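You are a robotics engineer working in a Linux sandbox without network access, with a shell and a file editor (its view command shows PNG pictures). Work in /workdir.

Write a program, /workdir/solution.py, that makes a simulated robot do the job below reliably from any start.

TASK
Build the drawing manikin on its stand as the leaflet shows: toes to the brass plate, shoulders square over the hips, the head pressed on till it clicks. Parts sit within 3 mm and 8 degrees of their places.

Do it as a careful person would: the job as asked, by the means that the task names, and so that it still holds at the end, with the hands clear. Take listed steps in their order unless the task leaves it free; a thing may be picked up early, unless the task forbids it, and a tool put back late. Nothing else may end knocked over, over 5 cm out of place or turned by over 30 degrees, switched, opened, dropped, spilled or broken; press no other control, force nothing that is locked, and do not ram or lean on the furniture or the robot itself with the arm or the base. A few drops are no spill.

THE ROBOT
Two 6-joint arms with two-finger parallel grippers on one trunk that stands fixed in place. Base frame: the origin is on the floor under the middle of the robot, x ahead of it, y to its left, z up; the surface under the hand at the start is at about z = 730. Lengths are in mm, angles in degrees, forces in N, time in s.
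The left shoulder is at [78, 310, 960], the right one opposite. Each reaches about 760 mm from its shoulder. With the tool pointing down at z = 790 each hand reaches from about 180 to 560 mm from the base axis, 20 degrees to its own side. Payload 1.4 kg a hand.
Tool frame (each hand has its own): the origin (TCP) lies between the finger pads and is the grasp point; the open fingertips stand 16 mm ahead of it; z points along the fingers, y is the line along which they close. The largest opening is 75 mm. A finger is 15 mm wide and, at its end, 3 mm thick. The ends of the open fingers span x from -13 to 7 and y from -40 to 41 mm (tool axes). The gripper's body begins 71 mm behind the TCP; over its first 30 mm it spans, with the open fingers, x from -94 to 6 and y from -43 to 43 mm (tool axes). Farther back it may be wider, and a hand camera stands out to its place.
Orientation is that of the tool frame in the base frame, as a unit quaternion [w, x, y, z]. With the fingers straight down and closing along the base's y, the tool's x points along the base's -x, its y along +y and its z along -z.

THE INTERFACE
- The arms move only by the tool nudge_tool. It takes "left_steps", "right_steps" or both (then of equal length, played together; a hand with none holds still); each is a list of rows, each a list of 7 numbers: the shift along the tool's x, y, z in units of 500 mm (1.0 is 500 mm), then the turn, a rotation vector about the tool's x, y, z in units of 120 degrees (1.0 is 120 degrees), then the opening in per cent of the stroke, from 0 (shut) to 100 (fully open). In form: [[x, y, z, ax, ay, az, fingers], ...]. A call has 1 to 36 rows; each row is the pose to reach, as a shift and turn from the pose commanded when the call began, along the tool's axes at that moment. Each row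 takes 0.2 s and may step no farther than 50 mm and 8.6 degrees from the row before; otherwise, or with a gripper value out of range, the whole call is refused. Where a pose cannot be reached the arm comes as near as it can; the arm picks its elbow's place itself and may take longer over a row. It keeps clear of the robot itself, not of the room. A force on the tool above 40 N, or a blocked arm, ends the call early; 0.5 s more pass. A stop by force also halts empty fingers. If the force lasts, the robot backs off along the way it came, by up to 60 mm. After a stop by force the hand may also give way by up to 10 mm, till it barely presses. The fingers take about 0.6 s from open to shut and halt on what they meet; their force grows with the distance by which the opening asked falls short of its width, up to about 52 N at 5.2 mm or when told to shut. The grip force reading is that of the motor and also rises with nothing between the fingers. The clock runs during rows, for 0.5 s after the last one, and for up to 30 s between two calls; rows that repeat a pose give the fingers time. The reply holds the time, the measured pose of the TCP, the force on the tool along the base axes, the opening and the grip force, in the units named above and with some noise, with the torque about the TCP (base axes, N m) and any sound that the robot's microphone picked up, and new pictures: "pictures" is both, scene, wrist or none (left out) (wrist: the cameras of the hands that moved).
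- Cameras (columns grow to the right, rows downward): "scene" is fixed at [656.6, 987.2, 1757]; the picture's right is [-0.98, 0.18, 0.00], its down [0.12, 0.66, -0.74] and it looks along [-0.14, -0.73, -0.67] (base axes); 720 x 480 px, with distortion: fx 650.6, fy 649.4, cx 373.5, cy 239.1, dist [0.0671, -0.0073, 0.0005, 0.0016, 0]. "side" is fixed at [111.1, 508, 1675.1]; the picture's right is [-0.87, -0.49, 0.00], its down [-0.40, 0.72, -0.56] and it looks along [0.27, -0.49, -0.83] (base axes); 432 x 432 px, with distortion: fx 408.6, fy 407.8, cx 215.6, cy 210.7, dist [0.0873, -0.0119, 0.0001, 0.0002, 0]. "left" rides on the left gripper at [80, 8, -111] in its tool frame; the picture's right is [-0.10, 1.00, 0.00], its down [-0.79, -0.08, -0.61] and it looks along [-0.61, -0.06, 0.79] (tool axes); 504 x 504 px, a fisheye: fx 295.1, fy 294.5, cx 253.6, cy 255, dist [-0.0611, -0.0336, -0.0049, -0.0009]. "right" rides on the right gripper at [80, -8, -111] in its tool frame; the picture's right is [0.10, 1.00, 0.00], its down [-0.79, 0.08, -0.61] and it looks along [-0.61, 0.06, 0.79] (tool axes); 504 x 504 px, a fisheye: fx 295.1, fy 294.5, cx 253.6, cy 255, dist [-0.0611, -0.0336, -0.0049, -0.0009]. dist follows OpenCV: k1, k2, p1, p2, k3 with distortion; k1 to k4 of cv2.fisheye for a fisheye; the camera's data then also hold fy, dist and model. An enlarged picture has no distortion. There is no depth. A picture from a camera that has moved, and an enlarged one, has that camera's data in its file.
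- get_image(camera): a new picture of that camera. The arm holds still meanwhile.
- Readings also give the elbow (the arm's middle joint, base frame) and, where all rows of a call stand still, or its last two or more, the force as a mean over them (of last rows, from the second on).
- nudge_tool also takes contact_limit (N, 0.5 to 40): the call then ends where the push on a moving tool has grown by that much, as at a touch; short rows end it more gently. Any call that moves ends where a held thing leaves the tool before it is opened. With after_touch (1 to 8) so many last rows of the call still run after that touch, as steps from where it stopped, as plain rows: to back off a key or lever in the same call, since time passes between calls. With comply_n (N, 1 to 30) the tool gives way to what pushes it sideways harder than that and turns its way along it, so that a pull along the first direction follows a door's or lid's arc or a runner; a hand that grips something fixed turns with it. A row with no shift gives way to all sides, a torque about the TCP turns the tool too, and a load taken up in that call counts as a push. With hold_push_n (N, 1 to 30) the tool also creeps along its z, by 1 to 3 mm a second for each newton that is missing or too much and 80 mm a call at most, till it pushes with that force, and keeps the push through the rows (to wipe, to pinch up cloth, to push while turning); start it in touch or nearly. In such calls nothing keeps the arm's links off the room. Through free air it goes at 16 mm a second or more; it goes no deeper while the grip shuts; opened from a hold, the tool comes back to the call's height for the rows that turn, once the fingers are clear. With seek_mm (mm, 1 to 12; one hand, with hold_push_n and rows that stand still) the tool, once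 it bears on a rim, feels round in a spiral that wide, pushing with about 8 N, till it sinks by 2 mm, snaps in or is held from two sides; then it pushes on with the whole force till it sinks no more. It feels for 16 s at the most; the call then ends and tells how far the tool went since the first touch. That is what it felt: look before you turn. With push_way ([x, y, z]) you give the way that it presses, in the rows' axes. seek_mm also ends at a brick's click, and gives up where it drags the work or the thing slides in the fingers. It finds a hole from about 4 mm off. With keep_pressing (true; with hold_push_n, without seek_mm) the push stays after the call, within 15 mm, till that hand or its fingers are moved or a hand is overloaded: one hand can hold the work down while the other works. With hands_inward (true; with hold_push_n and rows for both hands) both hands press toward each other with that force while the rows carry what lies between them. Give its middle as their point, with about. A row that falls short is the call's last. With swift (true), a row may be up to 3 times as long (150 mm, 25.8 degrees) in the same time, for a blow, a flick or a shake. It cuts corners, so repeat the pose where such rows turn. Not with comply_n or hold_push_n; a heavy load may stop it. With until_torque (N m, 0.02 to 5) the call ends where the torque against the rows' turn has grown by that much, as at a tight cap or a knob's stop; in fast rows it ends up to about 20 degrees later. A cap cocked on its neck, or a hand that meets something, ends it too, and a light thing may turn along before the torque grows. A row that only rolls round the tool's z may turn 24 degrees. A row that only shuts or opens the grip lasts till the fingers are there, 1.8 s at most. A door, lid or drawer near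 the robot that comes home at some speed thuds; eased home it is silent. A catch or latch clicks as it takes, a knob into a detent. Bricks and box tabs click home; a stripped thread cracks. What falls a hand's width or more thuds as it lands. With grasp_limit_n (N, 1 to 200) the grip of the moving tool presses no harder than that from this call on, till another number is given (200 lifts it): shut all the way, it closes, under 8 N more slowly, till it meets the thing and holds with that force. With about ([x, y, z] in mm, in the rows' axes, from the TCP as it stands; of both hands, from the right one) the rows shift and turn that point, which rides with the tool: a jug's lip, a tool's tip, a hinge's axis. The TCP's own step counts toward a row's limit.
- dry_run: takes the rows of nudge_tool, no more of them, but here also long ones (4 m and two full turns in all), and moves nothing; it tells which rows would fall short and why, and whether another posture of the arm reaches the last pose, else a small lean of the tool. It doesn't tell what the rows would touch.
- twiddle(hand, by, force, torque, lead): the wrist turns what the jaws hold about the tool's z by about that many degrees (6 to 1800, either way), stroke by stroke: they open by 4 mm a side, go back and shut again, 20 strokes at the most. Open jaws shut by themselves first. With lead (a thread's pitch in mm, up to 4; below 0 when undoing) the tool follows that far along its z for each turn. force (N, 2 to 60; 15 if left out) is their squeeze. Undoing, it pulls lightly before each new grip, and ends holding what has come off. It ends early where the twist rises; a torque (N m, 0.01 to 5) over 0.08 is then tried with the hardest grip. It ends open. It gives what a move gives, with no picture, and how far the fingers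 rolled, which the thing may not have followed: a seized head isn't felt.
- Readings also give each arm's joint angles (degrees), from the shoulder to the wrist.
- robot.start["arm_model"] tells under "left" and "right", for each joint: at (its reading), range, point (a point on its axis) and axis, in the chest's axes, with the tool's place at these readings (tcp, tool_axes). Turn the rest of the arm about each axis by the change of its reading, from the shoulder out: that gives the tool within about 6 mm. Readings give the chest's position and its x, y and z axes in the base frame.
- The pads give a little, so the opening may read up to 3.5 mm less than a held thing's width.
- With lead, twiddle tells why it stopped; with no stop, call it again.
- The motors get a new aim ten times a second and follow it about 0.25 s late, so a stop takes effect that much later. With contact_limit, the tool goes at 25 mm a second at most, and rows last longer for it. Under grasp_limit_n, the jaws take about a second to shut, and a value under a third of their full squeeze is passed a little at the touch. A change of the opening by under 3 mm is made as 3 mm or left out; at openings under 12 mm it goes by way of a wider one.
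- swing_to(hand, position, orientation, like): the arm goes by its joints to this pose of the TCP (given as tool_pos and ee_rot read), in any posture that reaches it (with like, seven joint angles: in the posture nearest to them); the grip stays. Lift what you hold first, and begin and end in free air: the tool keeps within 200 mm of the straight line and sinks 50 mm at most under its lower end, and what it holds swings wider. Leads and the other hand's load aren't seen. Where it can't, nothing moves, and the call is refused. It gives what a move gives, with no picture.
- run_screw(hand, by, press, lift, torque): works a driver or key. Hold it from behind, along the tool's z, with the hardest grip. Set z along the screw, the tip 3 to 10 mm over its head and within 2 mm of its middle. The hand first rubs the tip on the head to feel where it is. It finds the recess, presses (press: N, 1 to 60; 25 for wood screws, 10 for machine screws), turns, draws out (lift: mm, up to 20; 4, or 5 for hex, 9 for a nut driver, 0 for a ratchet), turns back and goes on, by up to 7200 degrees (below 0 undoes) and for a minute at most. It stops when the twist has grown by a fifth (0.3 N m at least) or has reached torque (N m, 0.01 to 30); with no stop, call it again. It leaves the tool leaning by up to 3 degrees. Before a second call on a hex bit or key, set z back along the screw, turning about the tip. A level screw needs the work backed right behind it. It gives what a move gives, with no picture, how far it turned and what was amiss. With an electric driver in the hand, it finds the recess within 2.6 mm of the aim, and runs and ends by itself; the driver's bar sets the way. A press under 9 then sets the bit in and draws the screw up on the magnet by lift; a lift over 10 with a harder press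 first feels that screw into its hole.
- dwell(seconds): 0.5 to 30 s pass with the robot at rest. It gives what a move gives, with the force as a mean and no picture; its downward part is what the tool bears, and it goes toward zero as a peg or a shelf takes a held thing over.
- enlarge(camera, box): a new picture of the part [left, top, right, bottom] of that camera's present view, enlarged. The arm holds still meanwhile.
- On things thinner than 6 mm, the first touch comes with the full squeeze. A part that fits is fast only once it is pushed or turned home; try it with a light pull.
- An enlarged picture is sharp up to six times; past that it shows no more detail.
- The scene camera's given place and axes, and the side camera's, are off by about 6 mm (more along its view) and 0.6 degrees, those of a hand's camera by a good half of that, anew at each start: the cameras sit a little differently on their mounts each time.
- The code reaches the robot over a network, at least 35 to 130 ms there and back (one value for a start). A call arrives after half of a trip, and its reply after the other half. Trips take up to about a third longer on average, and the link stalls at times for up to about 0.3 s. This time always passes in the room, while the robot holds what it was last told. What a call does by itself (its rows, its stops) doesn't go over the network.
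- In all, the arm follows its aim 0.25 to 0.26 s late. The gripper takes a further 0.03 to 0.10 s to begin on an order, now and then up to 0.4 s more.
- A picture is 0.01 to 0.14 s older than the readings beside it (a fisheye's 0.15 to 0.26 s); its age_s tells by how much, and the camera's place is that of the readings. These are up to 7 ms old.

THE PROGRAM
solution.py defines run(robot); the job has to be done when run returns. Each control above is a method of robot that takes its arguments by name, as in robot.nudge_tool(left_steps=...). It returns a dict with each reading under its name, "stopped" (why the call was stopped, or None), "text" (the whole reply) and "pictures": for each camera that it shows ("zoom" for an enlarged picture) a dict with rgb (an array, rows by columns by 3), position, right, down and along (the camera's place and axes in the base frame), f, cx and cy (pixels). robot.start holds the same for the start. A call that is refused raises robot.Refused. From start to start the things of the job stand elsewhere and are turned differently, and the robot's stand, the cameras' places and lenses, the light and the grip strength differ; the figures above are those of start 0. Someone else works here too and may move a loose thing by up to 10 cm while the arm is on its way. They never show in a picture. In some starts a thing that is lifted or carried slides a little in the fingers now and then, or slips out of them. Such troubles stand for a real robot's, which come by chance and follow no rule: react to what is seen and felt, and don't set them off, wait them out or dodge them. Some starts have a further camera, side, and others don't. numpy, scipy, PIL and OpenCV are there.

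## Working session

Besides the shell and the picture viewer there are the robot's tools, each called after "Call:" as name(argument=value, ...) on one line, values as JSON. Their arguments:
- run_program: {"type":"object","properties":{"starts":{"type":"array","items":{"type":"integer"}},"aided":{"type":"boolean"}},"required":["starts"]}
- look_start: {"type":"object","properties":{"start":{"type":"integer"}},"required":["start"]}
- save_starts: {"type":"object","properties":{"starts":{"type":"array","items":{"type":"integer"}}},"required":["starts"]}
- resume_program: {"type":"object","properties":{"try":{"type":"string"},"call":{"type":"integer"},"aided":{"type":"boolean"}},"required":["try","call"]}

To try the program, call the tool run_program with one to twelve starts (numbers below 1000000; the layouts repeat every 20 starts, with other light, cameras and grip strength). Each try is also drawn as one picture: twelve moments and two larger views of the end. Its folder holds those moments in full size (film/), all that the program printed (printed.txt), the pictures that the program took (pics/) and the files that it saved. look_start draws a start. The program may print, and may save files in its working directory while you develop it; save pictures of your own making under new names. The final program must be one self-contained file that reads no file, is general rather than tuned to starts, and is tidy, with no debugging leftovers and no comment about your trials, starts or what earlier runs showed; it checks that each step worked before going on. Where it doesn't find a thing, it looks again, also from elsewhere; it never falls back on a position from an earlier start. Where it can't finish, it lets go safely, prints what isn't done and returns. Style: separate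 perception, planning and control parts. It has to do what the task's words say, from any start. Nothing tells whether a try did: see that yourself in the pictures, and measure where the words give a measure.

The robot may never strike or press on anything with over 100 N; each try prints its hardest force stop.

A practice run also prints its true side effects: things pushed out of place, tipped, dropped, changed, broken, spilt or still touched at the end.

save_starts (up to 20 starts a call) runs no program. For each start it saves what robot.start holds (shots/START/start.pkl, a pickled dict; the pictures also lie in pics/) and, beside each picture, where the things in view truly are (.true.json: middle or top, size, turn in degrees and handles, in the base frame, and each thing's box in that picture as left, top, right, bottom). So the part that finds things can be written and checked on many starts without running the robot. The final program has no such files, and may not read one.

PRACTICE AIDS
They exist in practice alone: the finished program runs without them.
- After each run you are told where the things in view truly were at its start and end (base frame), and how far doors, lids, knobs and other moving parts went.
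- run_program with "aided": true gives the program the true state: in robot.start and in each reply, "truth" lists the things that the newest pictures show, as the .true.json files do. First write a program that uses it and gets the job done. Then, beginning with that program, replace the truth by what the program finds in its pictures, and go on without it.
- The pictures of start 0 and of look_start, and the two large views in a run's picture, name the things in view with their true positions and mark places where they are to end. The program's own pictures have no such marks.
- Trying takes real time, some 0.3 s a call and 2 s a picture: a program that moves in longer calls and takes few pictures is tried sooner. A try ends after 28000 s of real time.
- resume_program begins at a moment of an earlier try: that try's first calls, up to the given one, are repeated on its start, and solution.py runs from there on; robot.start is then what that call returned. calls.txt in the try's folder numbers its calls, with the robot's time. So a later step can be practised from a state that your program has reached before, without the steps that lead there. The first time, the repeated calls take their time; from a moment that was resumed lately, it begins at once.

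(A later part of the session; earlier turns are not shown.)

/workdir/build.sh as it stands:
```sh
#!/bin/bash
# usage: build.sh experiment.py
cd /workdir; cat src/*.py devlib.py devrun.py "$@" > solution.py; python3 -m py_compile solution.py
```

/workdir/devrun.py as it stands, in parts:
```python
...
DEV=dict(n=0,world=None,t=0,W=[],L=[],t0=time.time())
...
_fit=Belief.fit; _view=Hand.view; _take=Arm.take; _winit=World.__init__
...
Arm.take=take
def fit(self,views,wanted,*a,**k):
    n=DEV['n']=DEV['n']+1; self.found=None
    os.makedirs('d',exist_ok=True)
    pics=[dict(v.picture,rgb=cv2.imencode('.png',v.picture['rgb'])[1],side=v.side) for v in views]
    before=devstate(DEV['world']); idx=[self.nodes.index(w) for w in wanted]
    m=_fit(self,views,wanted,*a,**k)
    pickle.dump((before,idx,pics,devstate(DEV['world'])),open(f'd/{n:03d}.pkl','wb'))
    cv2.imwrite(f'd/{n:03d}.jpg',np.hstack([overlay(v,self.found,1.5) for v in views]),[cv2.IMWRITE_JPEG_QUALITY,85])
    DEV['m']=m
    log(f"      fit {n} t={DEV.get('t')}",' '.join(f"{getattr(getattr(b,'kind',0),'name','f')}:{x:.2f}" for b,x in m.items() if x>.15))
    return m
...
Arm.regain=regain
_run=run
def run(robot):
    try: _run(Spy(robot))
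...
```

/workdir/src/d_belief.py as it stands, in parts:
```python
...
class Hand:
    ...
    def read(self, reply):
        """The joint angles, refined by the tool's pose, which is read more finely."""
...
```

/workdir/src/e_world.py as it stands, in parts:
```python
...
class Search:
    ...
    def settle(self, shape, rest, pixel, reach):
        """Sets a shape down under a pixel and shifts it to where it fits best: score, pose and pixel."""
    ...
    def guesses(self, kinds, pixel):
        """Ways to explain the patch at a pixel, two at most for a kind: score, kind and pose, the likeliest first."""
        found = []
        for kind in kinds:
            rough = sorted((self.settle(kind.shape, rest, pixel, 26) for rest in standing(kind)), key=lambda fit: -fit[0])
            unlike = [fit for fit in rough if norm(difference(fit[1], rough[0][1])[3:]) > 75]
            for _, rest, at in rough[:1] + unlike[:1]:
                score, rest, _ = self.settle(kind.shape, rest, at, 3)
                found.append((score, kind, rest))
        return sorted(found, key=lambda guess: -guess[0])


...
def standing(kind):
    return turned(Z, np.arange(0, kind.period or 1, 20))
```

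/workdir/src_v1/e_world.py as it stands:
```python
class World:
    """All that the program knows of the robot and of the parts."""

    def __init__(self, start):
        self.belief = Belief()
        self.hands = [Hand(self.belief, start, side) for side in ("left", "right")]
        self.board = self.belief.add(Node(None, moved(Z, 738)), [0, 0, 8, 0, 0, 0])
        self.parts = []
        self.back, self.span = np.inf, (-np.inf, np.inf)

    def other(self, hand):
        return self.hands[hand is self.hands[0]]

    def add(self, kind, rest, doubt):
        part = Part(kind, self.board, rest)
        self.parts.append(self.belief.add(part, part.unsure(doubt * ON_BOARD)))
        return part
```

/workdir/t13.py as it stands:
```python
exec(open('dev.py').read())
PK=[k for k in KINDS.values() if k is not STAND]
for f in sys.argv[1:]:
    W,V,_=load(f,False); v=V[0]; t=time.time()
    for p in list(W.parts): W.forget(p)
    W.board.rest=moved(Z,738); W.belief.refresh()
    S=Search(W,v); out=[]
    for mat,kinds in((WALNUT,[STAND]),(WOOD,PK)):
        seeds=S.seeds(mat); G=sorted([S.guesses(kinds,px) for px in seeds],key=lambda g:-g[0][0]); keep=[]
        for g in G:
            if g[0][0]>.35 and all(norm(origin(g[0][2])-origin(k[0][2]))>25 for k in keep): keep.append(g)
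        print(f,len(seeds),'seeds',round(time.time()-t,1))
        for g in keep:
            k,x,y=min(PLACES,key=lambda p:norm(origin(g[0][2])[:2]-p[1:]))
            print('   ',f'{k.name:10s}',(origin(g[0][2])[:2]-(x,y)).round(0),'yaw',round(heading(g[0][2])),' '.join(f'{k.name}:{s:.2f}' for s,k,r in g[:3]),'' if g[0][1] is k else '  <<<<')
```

View /workdir/v/a.jpg

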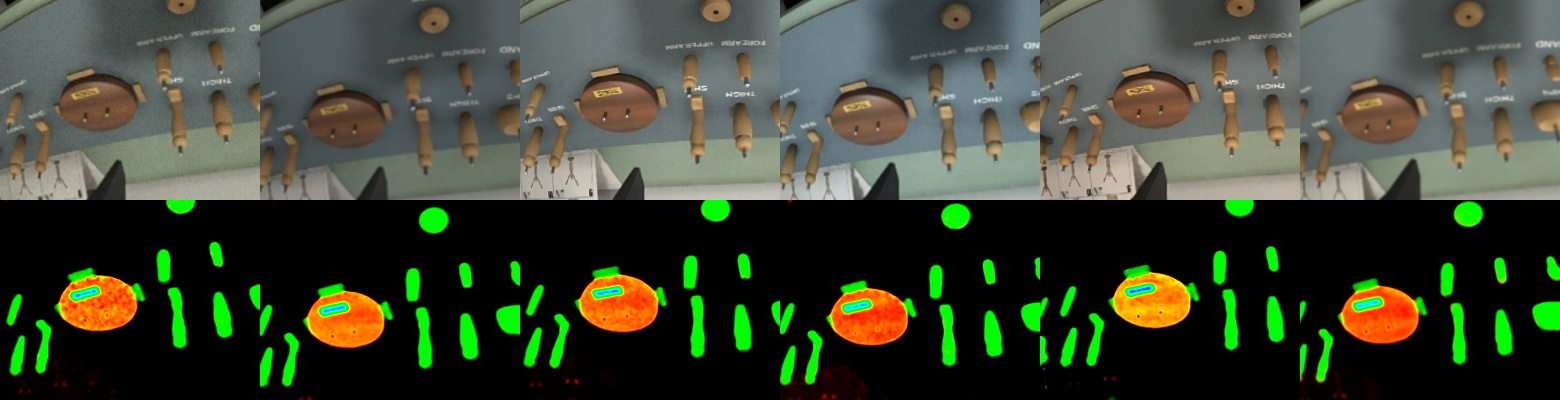

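```bash
cd /workdir && python3 - <<'E'
def sub(f,a,b):
    s=open(f).read(); assert s.count(a)==1,(f,a,s.count(a)); open(f,'w').write(s.replace(a,b))
sub('src/e_world.py','''            rough = sorted((self.settle(kind.shape, rest, pixel, 26) for rest in standing(kind)), key=lambda fit: -fit[0])
''','''            reach = int(max(26, kind.shape.points[:, 1].max()))
            rough = [self.settle(kind.shape, rest, pixel, reach) for rest in standing(kind)]
            rough.sort(key=lambda fit: -fit[0])
''')
sub('devrun.py',"def fit(self,views,wanted,*a,**k):\n","def fit(self,views,wanted,*a,**k):\n    if DEV.get('quiet'): return _fit(self,views,wanted,*a,**k)\n")
s=open('devrun.py').read()
s=s.replace("_run=run\n","""_rec=recognise
def recognise(*a,**k):
    DEV['quiet']=1; r=_rec(*a,**k); DEV['quiet']=0; return r
_run=run
""")
open('devrun.py','w').write(s)
E
echo > x9.py; ./build.sh x9.py; export OMP_NUM_THREADS=1; python3 t13.py runs/015_start3/d/00[58].pkl | grep stand; df -h /workdir | tail -1; du -sh runs
```

```text
    stand      [ 9. -9.] yaw 0 stand:0.37 stand:0.30 
    stand      [12.  5.] yaw 0 stand:0.37 stand:0.30 
/dev/vda        252G  3.0G   79G   4% /
1.4G	runs
```

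Call:
run_program(starts=[7,8,9,10,11,12,13,14,15,16,17,18], aided=true)

```text
start 7: the program ran to its end; ended at 5696 s after 1526 calls; force stops 0; side effects: mk hand1 is still touched; picture: runs/020_start7/film.png
truly, at the start (base frame, mm): manikin shin middle [544.0, 136.0, 792.0], turned -90.0 degrees; manikin thigh middle [555.0, 199.0, 788.0], turned -90.0 degrees; manikin upper arm middle [455.0, 136.0, 776.0], turned -90.0 degrees; manikin forearm middle [455.0, 201.0, 770.0], turned -90.0 degrees; manikin hand middle [455.0, 266.0, 764.0], turned -90.0 degrees; manikin shin middle [544.0, -94.0, 792.0], turned -90.0 degrees; manikin thigh middle [555.0, -157.0, 788.0], turned -90.0 degrees; manikin upper arm middle [455.0, -94.0, 776.0], turned -90.0 degrees; manikin forearm middle [455.0, -159.0, 770.0], turned -90.0 degrees; manikin hand middle [455.0, -224.0, 764.0], turned -90.0 degrees; manikin hips middle [555.0, 276.0, 777.0], turned -90.0 degrees; manikin waist middle [373.0, 171.0, 751.0], turned -90.0 degrees; manikin chest middle [555.0, -264.0, 785.0], turned -90.0 degrees; manikin head middle [373.0, -129.0, 764.0], turned 180.0 degrees; rinsing cup middle [375.0, 441.0, 763.0], turned -90.0 degrees; clamp knob middle [365.0, 536.0, 750.0], turned 180.0 degrees
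truly, at the end (base frame, mm): manikin shin middle [509.0, 39.0, 814.0], turned -90.0 degrees; manikin thigh middle [520.0, 39.0, 896.0], turned -105.0 degrees; manikin upper arm middle [520.0, 82.0, 1071.0], turned -74.0 degrees; manikin forearm middle [520.0, 108.0, 1112.0], turned -69.0 degrees; manikin hand middle [520.0, 128.0, 1141.0], turned -90.0 degrees; manikin shin middle [509.0, 3.0, 814.0], turned -90.0 degrees; manikin thigh middle [520.0, 3.0, 896.0], turned -29.0 degrees; manikin upper arm middle [520.0, -40.0, 1071.0], turned -89.0 degrees; manikin forearm middle [520.0, -66.0, 1112.0], turned -106.0 degrees; manikin hand middle [456.0, -224.0, 804.0], turned -90.0 degrees; manikin hips middle [520.0, 21.0, 963.0], turned -90.0 degrees; manikin waist middle [520.0, 21.0, 973.0], turned -128.0 degrees; manikin chest middle [520.0, 21.0, 1025.0], turned -90.0 degrees; manikin head middle [520.0, 21.0, 1076.0], turned -136.0 degrees; manikin parts board middle [485.0, -99.0, 741.0], turned -90.0 degrees; manikin stand middle [520.0, 21.0, 760.0], turned -90.0 degrees
right hand: the right hand does not go onto its pin
left hand: the right hand cannot set the hand down as it holds it
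left hand: the right hand cannot set the hand down as it holds it
left hand: the right hand cannot set the hand down as it holds it
left hand: the right hand cannot set the hand down as it holds it
left hand: the right hand cannot set the hand down as it holds it
Stopped: the left hand could not be put on.

start 8: the program ran to its end; ended at 3740 s after 1125 calls; force stops 0; side effects: none; picture: runs/020_start8/film.png
truly, at the start (base frame, mm): manikin shin middle [544.0, 136.0, 792.0], turned -90.0 degrees; manikin thigh middle [555.0, 199.0, 788.0], turned -90.0 degrees; manikin upper arm middle [455.0, 136.0, 776.0], turned -90.0 degrees; manikin forearm middle [455.0, 201.0, 770.0], turned -90.0 degrees; manikin hand middle [455.0, 266.0, 764.0], turned -90.0 degrees; manikin shin middle [544.0, -94.0, 792.0], turned -90.0 degrees; manikin thigh middle [555.0, -157.0, 788.0], turned -90.0 degrees; manikin upper arm middle [455.0, -94.0, 776.0], turned -90.0 degrees; manikin forearm middle [455.0, -159.0, 770.0], turned -90.0 degrees; manikin hand middle [455.0, -224.0, 764.0], turned -90.0 degrees; manikin hips middle [555.0, 276.0, 777.0], turned -90.0 degrees; manikin waist middle [373.0, 171.0, 751.0], turned -90.0 degrees; manikin chest middle [555.0, -264.0, 785.0], turned -90.0 degrees; manikin head middle [373.0, -129.0, 764.0], turned 180.0 degrees; rinsing cup middle [375.0, 441.0, 763.0], turned -90.0 degrees; clamp knob middle [365.0, 536.0, 750.0], turned 180.0 degrees
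truly, at the end (base frame, mm): manikin shin middle [509.0, 39.0, 814.0], turned -89.0 degrees; manikin thigh middle [520.0, 39.0, 896.0], turned -120.0 degrees; manikin upper arm middle [519.0, 82.0, 1071.0], turned -89.0 degrees; manikin forearm middle [519.0, 108.0, 1112.0], turned -73.0 degrees; manikin hand middle [518.0, 128.0, 1141.0], turned -92.0 degrees; manikin shin middle [509.0, 3.0, 814.0], turned -90.0 degrees; manikin thigh middle [520.0, 3.0, 896.0], turned -30.0 degrees; manikin upper arm middle [521.0, -40.0, 1071.0], turned -89.0 degrees; manikin forearm middle [520.0, -66.0, 1112.0], turned -107.0 degrees; manikin hand middle [520.0, -86.0, 1142.0], turned -87.0 degrees; manikin hips middle [520.0, 21.0, 963.0], turned -90.0 degrees; manikin waist middle [520.0, 21.0, 973.0], turned -127.0 degrees; manikin chest middle [520.0, 21.0, 1025.0], turned -89.0 degrees; manikin head middle [520.0, 21.0, 1076.0], turned -134.0 degrees; rinsing cup middle [375.0, 441.0, 763.0], turned -90.0 degrees; canvas clamp middle [487.0, 481.0, 753.0], turned -90.0 degrees
waist: the fingers do not come to stand around the waist

start 9: the program ran to its end; ended at 4508 s after 1281 calls; force stops 0; side effects: none; picture: runs/020_start9/film.png
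truly, at the start (base frame, mm): manikin shin middle [544.0, 136.0, 792.0], turned -90.0 degrees; manikin thigh middle [555.0, 199.0, 788.0], turned -90.0 degrees; manikin upper arm middle [455.0, 136.0, 776.0], turned -90.0 degrees; manikin forearm middle [455.0, 201.0, 770.0], turned -90.0 degrees; manikin hand middle [455.0, 266.0, 764.0], turned -90.0 degrees; manikin shin middle [544.0, -94.0, 792.0], turned -90.0 degrees; manikin thigh middle [555.0, -157.0, 788.0], turned -90.0 degrees; manikin upper arm middle [455.0, -94.0, 776.0], turned -90.0 degrees; manikin forearm middle [455.0, -159.0, 770.0], turned -90.0 degrees; manikin hand middle [455.0, -224.0, 764.0], turned -90.0 degrees; manikin hips middle [555.0, 276.0, 777.0], turned -90.0 degrees; manikin waist middle [373.0, 171.0, 751.0], turned -90.0 degrees; manikin chest middle [555.0, -264.0, 785.0], turned -90.0 degrees; manikin head middle [373.0, -129.0, 764.0], turned 180.0 degrees; rinsing cup middle [375.0, 441.0, 763.0], turned -90.0 degrees; clamp knob middle [365.0, 536.0, 750.0], turned 180.0 degrees
truly, at the end (base frame, mm): manikin shin middle [509.0, 2.0, 814.0], turned -89.0 degrees; manikin thigh middle [520.0, 38.0, 896.0], turned -119.0 degrees; manikin upper arm middle [519.0, 81.0, 1071.0], turned -89.0 degrees; manikin forearm middle [519.0, 108.0, 1112.0], turned -71.0 degrees; manikin hand middle [518.0, 128.0, 1142.0], turned -90.0 degrees; manikin shin middle [509.0, 39.0, 814.0], turned -91.0 degrees; manikin thigh middle [520.0, 2.0, 896.0], turned -29.0 degrees; manikin upper arm middle [520.0, -41.0, 1071.0], turned -89.0 degrees; manikin forearm middle [520.0, -67.0, 1112.0], turned -109.0 degrees; manikin hand middle [520.0, -87.0, 1142.0], turned -82.0 degrees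; manikin hips middle [520.0, 20.0, 963.0], turned -90.0 degrees; manikin waist middle [520.0, 20.0, 973.0], turned -143.0 degrees; manikin chest middle [520.0, 20.0, 1025.0], turned -89.0 degrees; manikin head middle [520.0, 20.0, 1076.0], turned -133.0 degrees; rinsing cup middle [375.0, 441.0, 763.0], turned -90.0 degrees; canvas clamp middle [487.0, 481.0, 753.0], turned -90.0 degrees
right shin: no hand can take the shin to its place

start 10: the program ran to its end; ended at 3592 s after 1076 calls; force stops 0; side effects: none; picture: runs/020_start10/film.png
truly, at the start (base frame, mm): manikin shin middle [544.0, 136.0, 792.0], turned -90.0 degrees; manikin thigh middle [555.0, 199.0, 788.0], turned -90.0 degrees; manikin upper arm middle [455.0, 136.0, 776.0], turned -90.0 degrees; manikin forearm middle [455.0, 201.0, 770.0], turned -90.0 degrees; manikin hand middle [455.0, 266.0, 764.0], turned -90.0 degrees; manikin shin middle [544.0, -94.0, 792.0], turned -90.0 degrees; manikin thigh middle [555.0, -157.0, 788.0], turned -90.0 degrees; manikin upper arm middle [455.0, -94.0, 776.0], turned -90.0 degrees; manikin forearm middle [455.0, -159.0, 770.0], turned -90.0 degrees; manikin hand middle [455.0, -224.0, 764.0], turned -90.0 degrees; manikin hips middle [555.0, 276.0, 777.0], turned -90.0 degrees; manikin waist middle [373.0, 171.0, 751.0], turned -90.0 degrees; manikin chest middle [555.0, -264.0, 785.0], turned -90.0 degrees; manikin head middle [373.0, -129.0, 764.0], turned 180.0 degrees; rinsing cup middle [375.0, 441.0, 763.0], turned -90.0 degrees; clamp knob middle [365.0, 536.0, 750.0], turned 180.0 degrees
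truly, at the end (base frame, mm): manikin shin middle [509.0, 39.0, 814.0], turned -89.0 degrees; manikin thigh middle [520.0, 39.0, 896.0], turned -120.0 degrees; manikin upper arm middle [520.0, 82.0, 1071.0], turned -92.0 degrees; manikin forearm middle [520.0, 108.0, 1112.0], turned -74.0 degrees; manikin hand middle [520.0, 128.0, 1142.0], turned -94.0 degrees; manikin shin middle [509.0, 3.0, 814.0], turned -90.0 degrees; manikin thigh middle [520.0, 3.0, 896.0], turned -30.0 degrees; manikin upper arm middle [519.0, -40.0, 1071.0], turned -90.0 degrees; manikin forearm middle [519.0, -66.0, 1112.0], turned -109.0 degrees; manikin hand middle [519.0, -86.0, 1142.0], turned -87.0 degrees; manikin hips middle [520.0, 21.0, 963.0], turned -90.0 degrees; manikin waist middle [520.0, 21.0, 973.0], turned -128.0 degrees; manikin chest middle [520.0, 21.0, 1025.0], turned -90.0 degrees; manikin head middle [520.0, 21.0, 1076.0], turned 165.0 degrees; rinsing cup middle [375.0, 441.0, 763.0], turned -90.0 degrees; canvas clamp middle [487.0, 481.0, 753.0], turned -90.0 degrees

start 11: the program ran to its end; ended at 5320 s after 1571 calls; force stops 0; side effects: none; picture: runs/020_start11/film.png
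truly, at the start (base frame, mm): manikin shin middle [544.0, 136.0, 792.0], turned -90.0 degrees; manikin thigh middle [555.0, 199.0, 788.0], turned -90.0 degrees; manikin upper arm middle [455.0, 136.0, 776.0], turned -90.0 degrees; manikin forearm middle [455.0, 201.0, 770.0], turned -90.0 degrees; manikin hand middle [455.0, 266.0, 764.0], turned -90.0 degrees; manikin shin middle [544.0, -94.0, 792.0], turned -90.0 degrees; manikin thigh middle [555.0, -157.0, 788.0], turned -90.0 degrees; manikin upper arm middle [455.0, -94.0, 776.0], turned -90.0 degrees; manikin forearm middle [455.0, -159.0, 770.0], turned -90.0 degrees; manikin hand middle [455.0, -224.0, 764.0], turned -90.0 degrees; manikin hips middle [555.0, 276.0, 777.0], turned -90.0 degrees; manikin waist middle [373.0, 171.0, 751.0], turned -90.0 degrees; manikin chest middle [555.0, -264.0, 785.0], turned -90.0 degrees; manikin head middle [373.0, -129.0, 764.0], turned 180.0 degrees; rinsing cup middle [375.0, 441.0, 763.0], turned -90.0 degrees; clamp knob middle [365.0, 536.0, 750.0], turned 180.0 degrees
truly, at the end (base frame, mm): manikin shin middle [509.0, 3.0, 814.0], turned -89.0 degrees; manikin thigh middle [520.0, 39.0, 896.0], turned -119.0 degrees; manikin upper arm middle [519.0, 82.0, 1070.0], turned -89.0 degrees; manikin forearm middle [519.0, 108.0, 1111.0], turned -73.0 degrees; manikin hand middle [519.0, 128.0, 1141.0], turned -89.0 degrees; manikin shin middle [509.0, 39.0, 814.0], turned -90.0 degrees; manikin thigh middle [520.0, 3.0, 896.0], turned -28.0 degrees; manikin upper arm middle [521.0, -40.0, 1071.0], turned -103.0 degrees; manikin forearm middle [521.0, -66.0, 1112.0], turned -96.0 degrees; manikin hand middle [474.0, -53.0, 748.0], turned 122.0 degrees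; manikin hips middle [520.0, 21.0, 963.0], turned -90.0 degrees; manikin waist middle [520.0, 21.0, 973.0], turned -143.0 degrees; manikin chest middle [520.0, 21.0, 1025.0], turned -89.0 degrees; manikin head middle [520.0, 21.0, 1076.0], turned -134.0 degrees; rinsing cup middle [375.0, 441.0, 763.0], turned -90.0 degrees; canvas clamp middle [487.0, 481.0, 753.0], turned -90.0 degrees
right shin: no hand can take the shin to its place
left hand: the left hand does not go onto its pin
left hand: the left hand does not go onto its pin
left hand: the left hand does not go onto its pin
left hand: the right arm was stopped: stopped in row 30 (right hand): the held thing left the tool; the commanded pose is now the measured one
left hand: no hand is to be seen
Stopped: the left hand could not be put on.

start 12: the program ran to its end; ended at 3957 s after 1149 calls; force stops 0; side effects: none; picture: runs/020_start12/film.png
truly, at the start (base frame, mm): manikin shin middle [544.0, 136.0, 792.0], turned -90.0 degrees; manikin thigh middle [555.0, 199.0, 788.0], turned -90.0 degrees; manikin upper arm middle [455.0, 136.0, 776.0], turned -90.0 degrees; manikin forearm middle [455.0, 201.0, 770.0], turned -90.0 degrees; manikin hand middle [455.0, 266.0, 764.0], turned -90.0 degrees; manikin shin middle [544.0, -94.0, 792.0], turned -90.0 degrees; manikin thigh middle [555.0, -157.0, 788.0], turned -90.0 degrees; manikin upper arm middle [455.0, -94.0, 776.0], turned -90.0 degrees; manikin forearm middle [455.0, -159.0, 770.0], turned -90.0 degrees; manikin hand middle [455.0, -224.0, 764.0], turned -90.0 degrees; manikin hips middle [555.0, 276.0, 777.0], turned -90.0 degrees; manikin waist middle [373.0, 171.0, 751.0], turned -90.0 degrees; manikin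 chest middle [555.0, -264.0, 785.0], turned -90.0 degrees; manikin head middle [373.0, -129.0, 764.0], turned 180.0 degrees; rinsing cup middle [375.0, 441.0, 763.0], turned -90.0 degrees; clamp knob middle [365.0, 536.0, 750.0], turned 180.0 degrees
truly, at the end (base frame, mm): manikin shin middle [509.0, 39.0, 814.0], turned -90.0 degrees; manikin thigh middle [520.0, 39.0, 896.0], turned -105.0 degrees; manikin upper arm middle [520.0, 82.0, 1071.0], turned -90.0 degrees; manikin forearm middle [519.0, 108.0, 1112.0], turned -72.0 degrees; manikin hand middle [520.0, 128.0, 1142.0], turned -94.0 degrees; manikin shin middle [509.0, 3.0, 814.0], turned -90.0 degrees; manikin thigh middle [520.0, 3.0, 896.0], turned -30.0 degrees; manikin upper arm middle [520.0, -40.0, 1071.0], turned -90.0 degrees; manikin forearm middle [520.0, -66.0, 1112.0], turned -104.0 degrees; manikin hand middle [520.0, -86.0, 1142.0], turned -86.0 degrees; manikin hips middle [520.0, 21.0, 963.0], turned -90.0 degrees; manikin waist middle [520.0, 21.0, 973.0], turned -104.0 degrees; manikin chest middle [520.0, 21.0, 1025.0], turned -90.0 degrees; manikin head middle [520.0, 21.0, 1076.0], turned -135.0 degrees; rinsing cup middle [375.0, 441.0, 763.0], turned -90.0 degrees; canvas clamp middle [487.0, 481.0, 753.0], turned -90.0 degrees
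right shin: no hand can take the shin to its place

start 13: the program ran to its end; ended at 3509 s after 1002 calls; force stops 0; side effects: mk head is still touched; picture: runs/020_start13/film.png
truly, at the start (base frame, mm): manikin shin middle [544.0, 136.0, 792.0], turned -90.0 degrees; manikin thigh middle [555.0, 199.0, 788.0], turned -90.0 degrees; manikin upper arm middle [455.0, 136.0, 776.0], turned -90.0 degrees; manikin forearm middle [455.0, 201.0, 770.0], turned -90.0 degrees; manikin hand middle [455.0, 266.0, 764.0], turned -90.0 degrees; manikin shin middle [544.0, -94.0, 792.0], turned -90.0 degrees; manikin thigh middle [555.0, -157.0, 788.0], turned -90.0 degrees; manikin upper arm middle [455.0, -94.0, 776.0], turned -90.0 degrees; manikin forearm middle [455.0, -159.0, 770.0], turned -90.0 degrees; manikin hand middle [455.0, -224.0, 764.0], turned -90.0 degrees; manikin hips middle [555.0, 276.0, 777.0], turned -90.0 degrees; manikin waist middle [373.0, 171.0, 751.0], turned -90.0 degrees; manikin chest middle [555.0, -264.0, 785.0], turned -90.0 degrees; manikin head middle [373.0, -129.0, 764.0], turned 180.0 degrees; rinsing cup middle [375.0, 441.0, 763.0], turned -90.0 degrees; clamp knob middle [365.0, 536.0, 750.0], turned 180.0 degrees
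truly, at the end (base frame, mm): manikin shin middle [509.0, 39.0, 814.0], turned -90.0 degrees; manikin thigh middle [520.0, 39.0, 896.0], turned -120.0 degrees; manikin upper arm middle [455.0, 136.0, 776.0], turned -90.0 degrees; manikin forearm middle [455.0, 201.0, 770.0], turned -90.0 degrees; manikin hand middle [455.0, 266.0, 764.0], turned -90.0 degrees; manikin shin middle [509.0, 3.0, 814.0], turned -91.0 degrees; manikin thigh middle [520.0, 3.0, 896.0], turned -30.0 degrees; manikin upper arm middle [455.0, -94.0, 776.0], turned -90.0 degrees; manikin forearm middle [455.0, -159.0, 770.0], turned -90.0 degrees; manikin hand middle [455.0, -224.0, 764.0], turned -90.0 degrees; manikin hips middle [520.0, 21.0, 963.0], turned -90.0 degrees; manikin waist middle [520.0, 21.0, 973.0], turned -127.0 degrees; manikin chest middle [522.0, 28.0, 1048.0], turned -65.0 degrees; manikin head middle [522.0, 32.0, 1099.0], turned -155.0 degrees; manikin stand middle [520.0, 21.0, 760.0], turned -90.0 degrees; manikin parts board middle [485.0, -99.0, 741.0], turned -90.0 degrees
hips: the left arm was stopped: stopped in row 8 (left hand): the held thing left the tool; the commanded pose is now the measured one
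waist: the waist is not where it was
head: the right arm was stopped: stopped in row 5 (right hand): the arm was blocked; the commanded pose is now the measured one
head: the manikin is pushed aside
head: the manikin is pushed aside
head: the manikin is pushed aside
head: the head does not go onto its pin
Stopped: the head could not be put on.

start 14: the program ran to its end; ended at 2383 s after 686 calls; force stops 0; side effects: mk head is still touched; picture: runs/020_start14/film.png
truly, at the start (base frame, mm): manikin shin middle [544.0, 136.0, 792.0], turned -90.0 degrees; manikin thigh middle [555.0, 199.0, 788.0], turned -90.0 degrees; manikin upper arm middle [455.0, 136.0, 776.0], turned -90.0 degrees; manikin forearm middle [455.0, 201.0, 770.0], turned -90.0 degrees; manikin hand middle [455.0, 266.0, 764.0], turned -90.0 degrees; manikin shin middle [544.0, -94.0, 792.0], turned -90.0 degrees; manikin thigh middle [555.0, -157.0, 788.0], turned -90.0 degrees; manikin upper arm middle [455.0, -94.0, 776.0], turned -90.0 degrees; manikin forearm middle [455.0, -159.0, 770.0], turned -90.0 degrees; manikin hand middle [455.0, -224.0, 764.0], turned -90.0 degrees; manikin hips middle [555.0, 276.0, 777.0], turned -90.0 degrees; manikin waist middle [373.0, 171.0, 751.0], turned -90.0 degrees; manikin chest middle [555.0, -264.0, 785.0], turned -90.0 degrees; manikin head middle [373.0, -129.0, 764.0], turned 180.0 degrees; manikin parts board middle [485.0, -99.0, 741.0], turned -90.0 degrees; rinsing cup middle [375.0, 441.0, 763.0], turned -90.0 degrees
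truly, at the end (base frame, mm): manikin shin middle [509.0, 39.0, 814.0], turned -90.0 degrees; manikin thigh middle [520.0, 39.0, 896.0], turned -105.0 degrees; manikin upper arm middle [455.0, 136.0, 776.0], turned -90.0 degrees; manikin forearm middle [455.0, 201.0, 770.0], turned -90.0 degrees; manikin hand middle [455.0, 266.0, 764.0], turned -90.0 degrees; manikin shin middle [509.0, 3.0, 814.0], turned -90.0 degrees; manikin thigh middle [520.0, 3.0, 896.0], turned -29.0 degrees; manikin upper arm middle [455.0, -94.0, 776.0], turned -90.0 degrees; manikin forearm middle [455.0, -159.0, 770.0], turned -90.0 degrees; manikin hand middle [455.0, -224.0, 764.0], turned -90.0 degrees; manikin hips middle [520.0, 21.0, 963.0], turned -90.0 degrees; manikin waist middle [520.0, 21.0, 973.0], turned -129.0 degrees; manikin chest middle [520.0, 21.0, 1025.0], turned -90.0 degrees; manikin head middle [374.0, -129.0, 801.0], turned 180.0 degrees; manikin parts board middle [485.0, -99.0, 741.0], turned -90.0 degrees; manikin stand middle [520.0, 21.0, 760.0], turned -90.0 degrees
head: the right hand cannot set the head down as it holds it
head: the right hand cannot set the head down as it holds it
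head: the right hand cannot set the head down as it holds it
head: the right hand cannot set the head down as it holds it
head: the right hand cannot set the head down as it holds it
Stopped: the head could not be put on.

start 15: the program ran to its end; ended at 3665 s after 1112 calls; force stops 0; side effects: none; picture: runs/020_start15/film.png
truly, at the start (base frame, mm): manikin shin middle [544.0, 136.0, 792.0], turned -90.0 degrees; manikin thigh middle [555.0, 199.0, 788.0], turned -90.0 degrees; manikin upper arm middle [455.0, 136.0, 776.0], turned -90.0 degrees; manikin forearm middle [455.0, 201.0, 770.0], turned -90.0 degrees; manikin hand middle [455.0, 266.0, 764.0], turned -90.0 degrees; manikin shin middle [544.0, -94.0, 792.0], turned -90.0 degrees; manikin thigh middle [555.0, -157.0, 788.0], turned -90.0 degrees; manikin upper arm middle [455.0, -94.0, 776.0], turned -90.0 degrees; manikin forearm middle [455.0, -159.0, 770.0], turned -90.0 degrees; manikin hand middle [455.0, -224.0, 764.0], turned -90.0 degrees; manikin hips middle [555.0, 276.0, 777.0], turned -90.0 degrees; manikin waist middle [373.0, 171.0, 751.0], turned -90.0 degrees; manikin chest middle [555.0, -264.0, 785.0], turned -90.0 degrees; manikin head middle [373.0, -129.0, 764.0], turned 180.0 degrees; rinsing cup middle [375.0, 441.0, 763.0], turned -90.0 degrees; clamp knob middle [365.0, 536.0, 750.0], turned 180.0 degrees
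truly, at the end (base frame, mm): manikin shin middle [510.0, 3.0, 814.0], turned -90.0 degrees; manikin thigh middle [520.0, 39.0, 896.0], turned -120.0 degrees; manikin upper arm middle [520.0, 82.0, 1071.0], turned -85.0 degrees; manikin forearm middle [520.0, 108.0, 1112.0], turned -86.0 degrees; manikin hand middle [520.0, 128.0, 1141.0], turned -91.0 degrees; manikin shin middle [510.0, 39.0, 814.0], turned -90.0 degrees; manikin thigh middle [520.0, 3.0, 896.0], turned -30.0 degrees; manikin upper arm middle [520.0, -40.0, 1071.0], turned -90.0 degrees; manikin forearm middle [520.0, -66.0, 1112.0], turned -105.0 degrees; manikin hand middle [520.0, -86.0, 1142.0], turned -88.0 degrees; manikin hips middle [520.0, 21.0, 963.0], turned -90.0 degrees; manikin waist middle [520.0, 21.0, 973.0], turned -128.0 degrees; manikin chest middle [520.0, 21.0, 1025.0], turned -90.0 degrees; manikin head middle [520.0, 21.0, 1076.0], turned -136.0 degrees; rinsing cup middle [375.0, 441.0, 763.0], turned -90.0 degrees; canvas clamp middle [487.0, 481.0, 753.0], turned -90.0 degrees
right shin: no hand can take the shin to its place

start 16: the program ran to its end; ended at 2520 s after 759 calls; force stops 0; side effects: mk head is still touched; picture: runs/020_start16/film.png
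truly, at the start (base frame, mm): manikin shin middle [544.0, 136.0, 792.0], turned -90.0 degrees; manikin thigh middle [555.0, 199.0, 788.0], turned -90.0 degrees; manikin upper arm middle [455.0, 136.0, 776.0], turned -90.0 degrees; manikin forearm middle [455.0, 201.0, 770.0], turned -90.0 degrees; manikin hand middle [455.0, 266.0, 764.0], turned -90.0 degrees; manikin shin middle [544.0, -94.0, 792.0], turned -90.0 degrees; manikin thigh middle [555.0, -157.0, 788.0], turned -90.0 degrees; manikin upper arm middle [455.0, -94.0, 776.0], turned -90.0 degrees; manikin forearm middle [455.0, -159.0, 770.0], turned -90.0 degrees; manikin hand middle [455.0, -224.0, 764.0], turned -90.0 degrees; manikin hips middle [555.0, 276.0, 777.0], turned -90.0 degrees; manikin waist middle [373.0, 171.0, 751.0], turned -90.0 degrees; manikin chest middle [555.0, -264.0, 785.0], turned -90.0 degrees; manikin head middle [373.0, -129.0, 764.0], turned 180.0 degrees; rinsing cup middle [375.0, 441.0, 763.0], turned -90.0 degrees; clamp knob middle [365.0, 536.0, 750.0], turned 180.0 degrees
truly, at the end (base frame, mm): manikin shin middle [509.0, 39.0, 814.0], turned -89.0 degrees; manikin thigh middle [520.0, 39.0, 896.0], turned -106.0 degrees; manikin upper arm middle [455.0, 136.0, 776.0], turned -90.0 degrees; manikin forearm middle [455.0, 201.0, 770.0], turned -90.0 degrees; manikin hand middle [455.0, 266.0, 764.0], turned -90.0 degrees; manikin shin middle [509.0, 3.0, 814.0], turned -90.0 degrees; manikin thigh middle [520.0, 3.0, 896.0], turned -17.0 degrees; manikin upper arm middle [455.0, -94.0, 776.0], turned -90.0 degrees; manikin forearm middle [455.0, -159.0, 770.0], turned -90.0 degrees; manikin hand middle [455.0, -224.0, 764.0], turned -90.0 degrees; manikin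 hips middle [520.0, 21.0, 963.0], turned -90.0 degrees; manikin waist middle [520.0, 21.0, 973.0], turned -128.0 degrees; manikin chest middle [513.0, 19.0, 1053.0], turned -90.0 degrees; manikin head middle [514.0, 20.0, 1104.0], turned 166.0 degrees; manikin stand middle [520.0, 21.0, 760.0], turned -90.0 degrees; manikin parts board middle [485.0, -99.0, 741.0], turned -90.0 degrees
head: the right arm was stopped: stopped in row 5 (right hand): the arm was blocked; the commanded pose is now the measured one
head: the manikin is pushed aside
head: the manikin is pushed aside
head: the manikin is pushed aside
head: the manikin is pushed aside
Stopped: the head could not be put on.

start 17: the program ran to its end; ended at 3501 s after 1045 calls; force stops 2, the hardest at 56 N; side effects: mk chest is still touched; mk head is still touched; picture: runs/020_start17/film.png
truly, at the start (base frame, mm): manikin shin middle [544.0, 136.0, 792.0], turned -90.0 degrees; manikin thigh middle [555.0, 199.0, 788.0], turned -90.0 degrees; manikin upper arm middle [455.0, 136.0, 776.0], turned -90.0 degrees; manikin forearm middle [455.0, 201.0, 770.0], turned -90.0 degrees; manikin hand middle [455.0, 266.0, 764.0], turned -90.0 degrees; manikin shin middle [544.0, -94.0, 792.0], turned -90.0 degrees; manikin thigh middle [555.0, -157.0, 788.0], turned -90.0 degrees; manikin upper arm middle [455.0, -94.0, 776.0], turned -90.0 degrees; manikin forearm middle [455.0, -159.0, 770.0], turned -90.0 degrees; manikin hand middle [455.0, -224.0, 764.0], turned -90.0 degrees; manikin hips middle [555.0, 276.0, 777.0], turned -90.0 degrees; manikin waist middle [373.0, 171.0, 751.0], turned -90.0 degrees; manikin chest middle [555.0, -264.0, 785.0], turned -90.0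 degrees; manikin head middle [373.0, -129.0, 764.0], turned 180.0 degrees; rinsing cup middle [375.0, 441.0, 763.0], turned -90.0 degrees; clamp knob middle [365.0, 536.0, 750.0], turned 180.0 degrees
truly, at the end (base frame, mm): manikin shin middle [413.0, 5.0, 755.0], turned 148.0 degrees; manikin thigh middle [386.0, -76.0, 756.0], turned 156.0 degrees; manikin upper arm middle [455.0, 136.0, 776.0], turned -90.0 degrees; manikin forearm middle [455.0, 201.0, 770.0], turned -90.0 degrees; manikin hand middle [455.0, 266.0, 764.0], turned -90.0 degrees; manikin shin middle [511.0, 4.0, 814.0], turned -90.0 degrees; manikin thigh middle [522.0, 4.0, 896.0], turned -10.0 degrees; manikin upper arm middle [455.0, -94.0, 776.0], turned -90.0 degrees; manikin forearm middle [455.0, -159.0, 770.0], turned -90.0 degrees; manikin hand middle [455.0, -224.0, 764.0], turned -90.0 degrees; manikin hips middle [339.0, -130.0, 763.0], turned 154.0 degrees; manikin waist middle [332.0, -145.0, 764.0], turned 149.0 degrees; manikin chest middle [412.0, -47.0, 783.0], turned -55.0 degrees; manikin head middle [454.0, -23.0, 762.0], turned 105.0 degrees; manikin stand middle [522.0, 22.0, 760.0], turned -90.0 degrees; manikin parts board middle [485.0, -99.0, 741.0], turned -90.0 degrees
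head: the right arm was stopped: stopped in row 5 (right hand): the arm was blocked; the commanded pose is now the measured one
head: the right arm was stopped: stopped in row 5 (right hand): the arm was blocked; the commanded pose is now the measured one
head: the head does not go onto its pin
head: the right arm was stopped: stopped in row 4 (right hand): the force on the tool passed its limit at 44 N (the readings are from after the stop); the commanded pose is now the measured one
head: the right arm was stopped: stopped in row 4 (right hand): the force on the tool passed its limit at 56 N (the readings are from after the stop); the commanded pose is now the measured one
Stopped: the head could not be put on.

start 18: the program ran to its end; ended at 5356 s after 1513 calls; force stops 0; side effects: none; picture: runs/020_start18/film.png
truly, at the start (base frame, mm): manikin shin middle [544.0, 136.0, 792.0], turned -90.0 degrees; manikin thigh middle [555.0, 199.0, 788.0], turned -90.0 degrees; manikin upper arm middle [455.0, 136.0, 776.0], turned -90.0 degrees; manikin forearm middle [455.0, 201.0, 770.0], turned -90.0 degrees; manikin hand middle [455.0, 266.0, 764.0], turned -90.0 degrees; manikin shin middle [544.0, -94.0, 792.0], turned -90.0 degrees; manikin thigh middle [555.0, -157.0, 788.0], turned -90.0 degrees; manikin upper arm middle [455.0, -94.0, 776.0], turned -90.0 degrees; manikin forearm middle [455.0, -159.0, 770.0], turned -90.0 degrees; manikin hand middle [455.0, -224.0, 764.0], turned -90.0 degrees; manikin hips middle [555.0, 276.0, 777.0], turned -90.0 degrees; manikin waist middle [373.0, 171.0, 751.0], turned -90.0 degrees; manikin chest middle [555.0, -264.0, 785.0], turned -90.0 degrees; manikin head middle [373.0,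 -129.0, 764.0], turned 180.0 degrees; rinsing cup middle [375.0, 441.0, 763.0], turned -90.0 degrees; clamp knob middle [365.0, 536.0, 750.0], turned 180.0 degrees
truly, at the end (base frame, mm): manikin shin middle [509.0, 39.0, 814.0], turned -90.0 degrees; manikin thigh middle [520.0, 39.0, 896.0], turned -120.0 degrees; manikin upper arm middle [521.0, 82.0, 1071.0], turned -90.0 degrees; manikin forearm middle [522.0, 108.0, 1112.0], turned -75.0 degrees; manikin hand middle [568.0, 114.0, 748.0], turned -125.0 degrees; manikin shin middle [509.0, 3.0, 814.0], turned -90.0 degrees; manikin thigh middle [520.0, 3.0, 896.0], turned -16.0 degrees; manikin upper arm middle [519.0, -40.0, 1071.0], turned -93.0 degrees; manikin forearm middle [519.0, -66.0, 1112.0], turned -126.0 degrees; manikin hand middle [455.0, -224.0, 764.0], turned -90.0 degrees; manikin hips middle [520.0, 21.0, 963.0], turned -90.0 degrees; manikin waist middle [520.0, 21.0, 973.0], turned -128.0 degrees; manikin chest middle [520.0, 21.0, 1025.0], turned -91.0 degrees; manikin head middle [520.0, 21.0, 1076.0], turned 178.0 degrees; rinsing cup middle [375.0, 441.0, 763.0], turned -90.0 degrees; canvas clamp middle [487.0, 481.0, 753.0], turned -90.0 degrees
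right hand: the right hand does not go onto its pin
right hand: the right hand does not go onto its pin
right hand: the right hand does not go onto its pin
right hand: the left arm was stopped: stopped in row 1 (left hand): the held thing left the tool; the commanded pose is now the measured one
right hand: no hand can take the hand to its place
Stopped: the right hand could not be put on.
```

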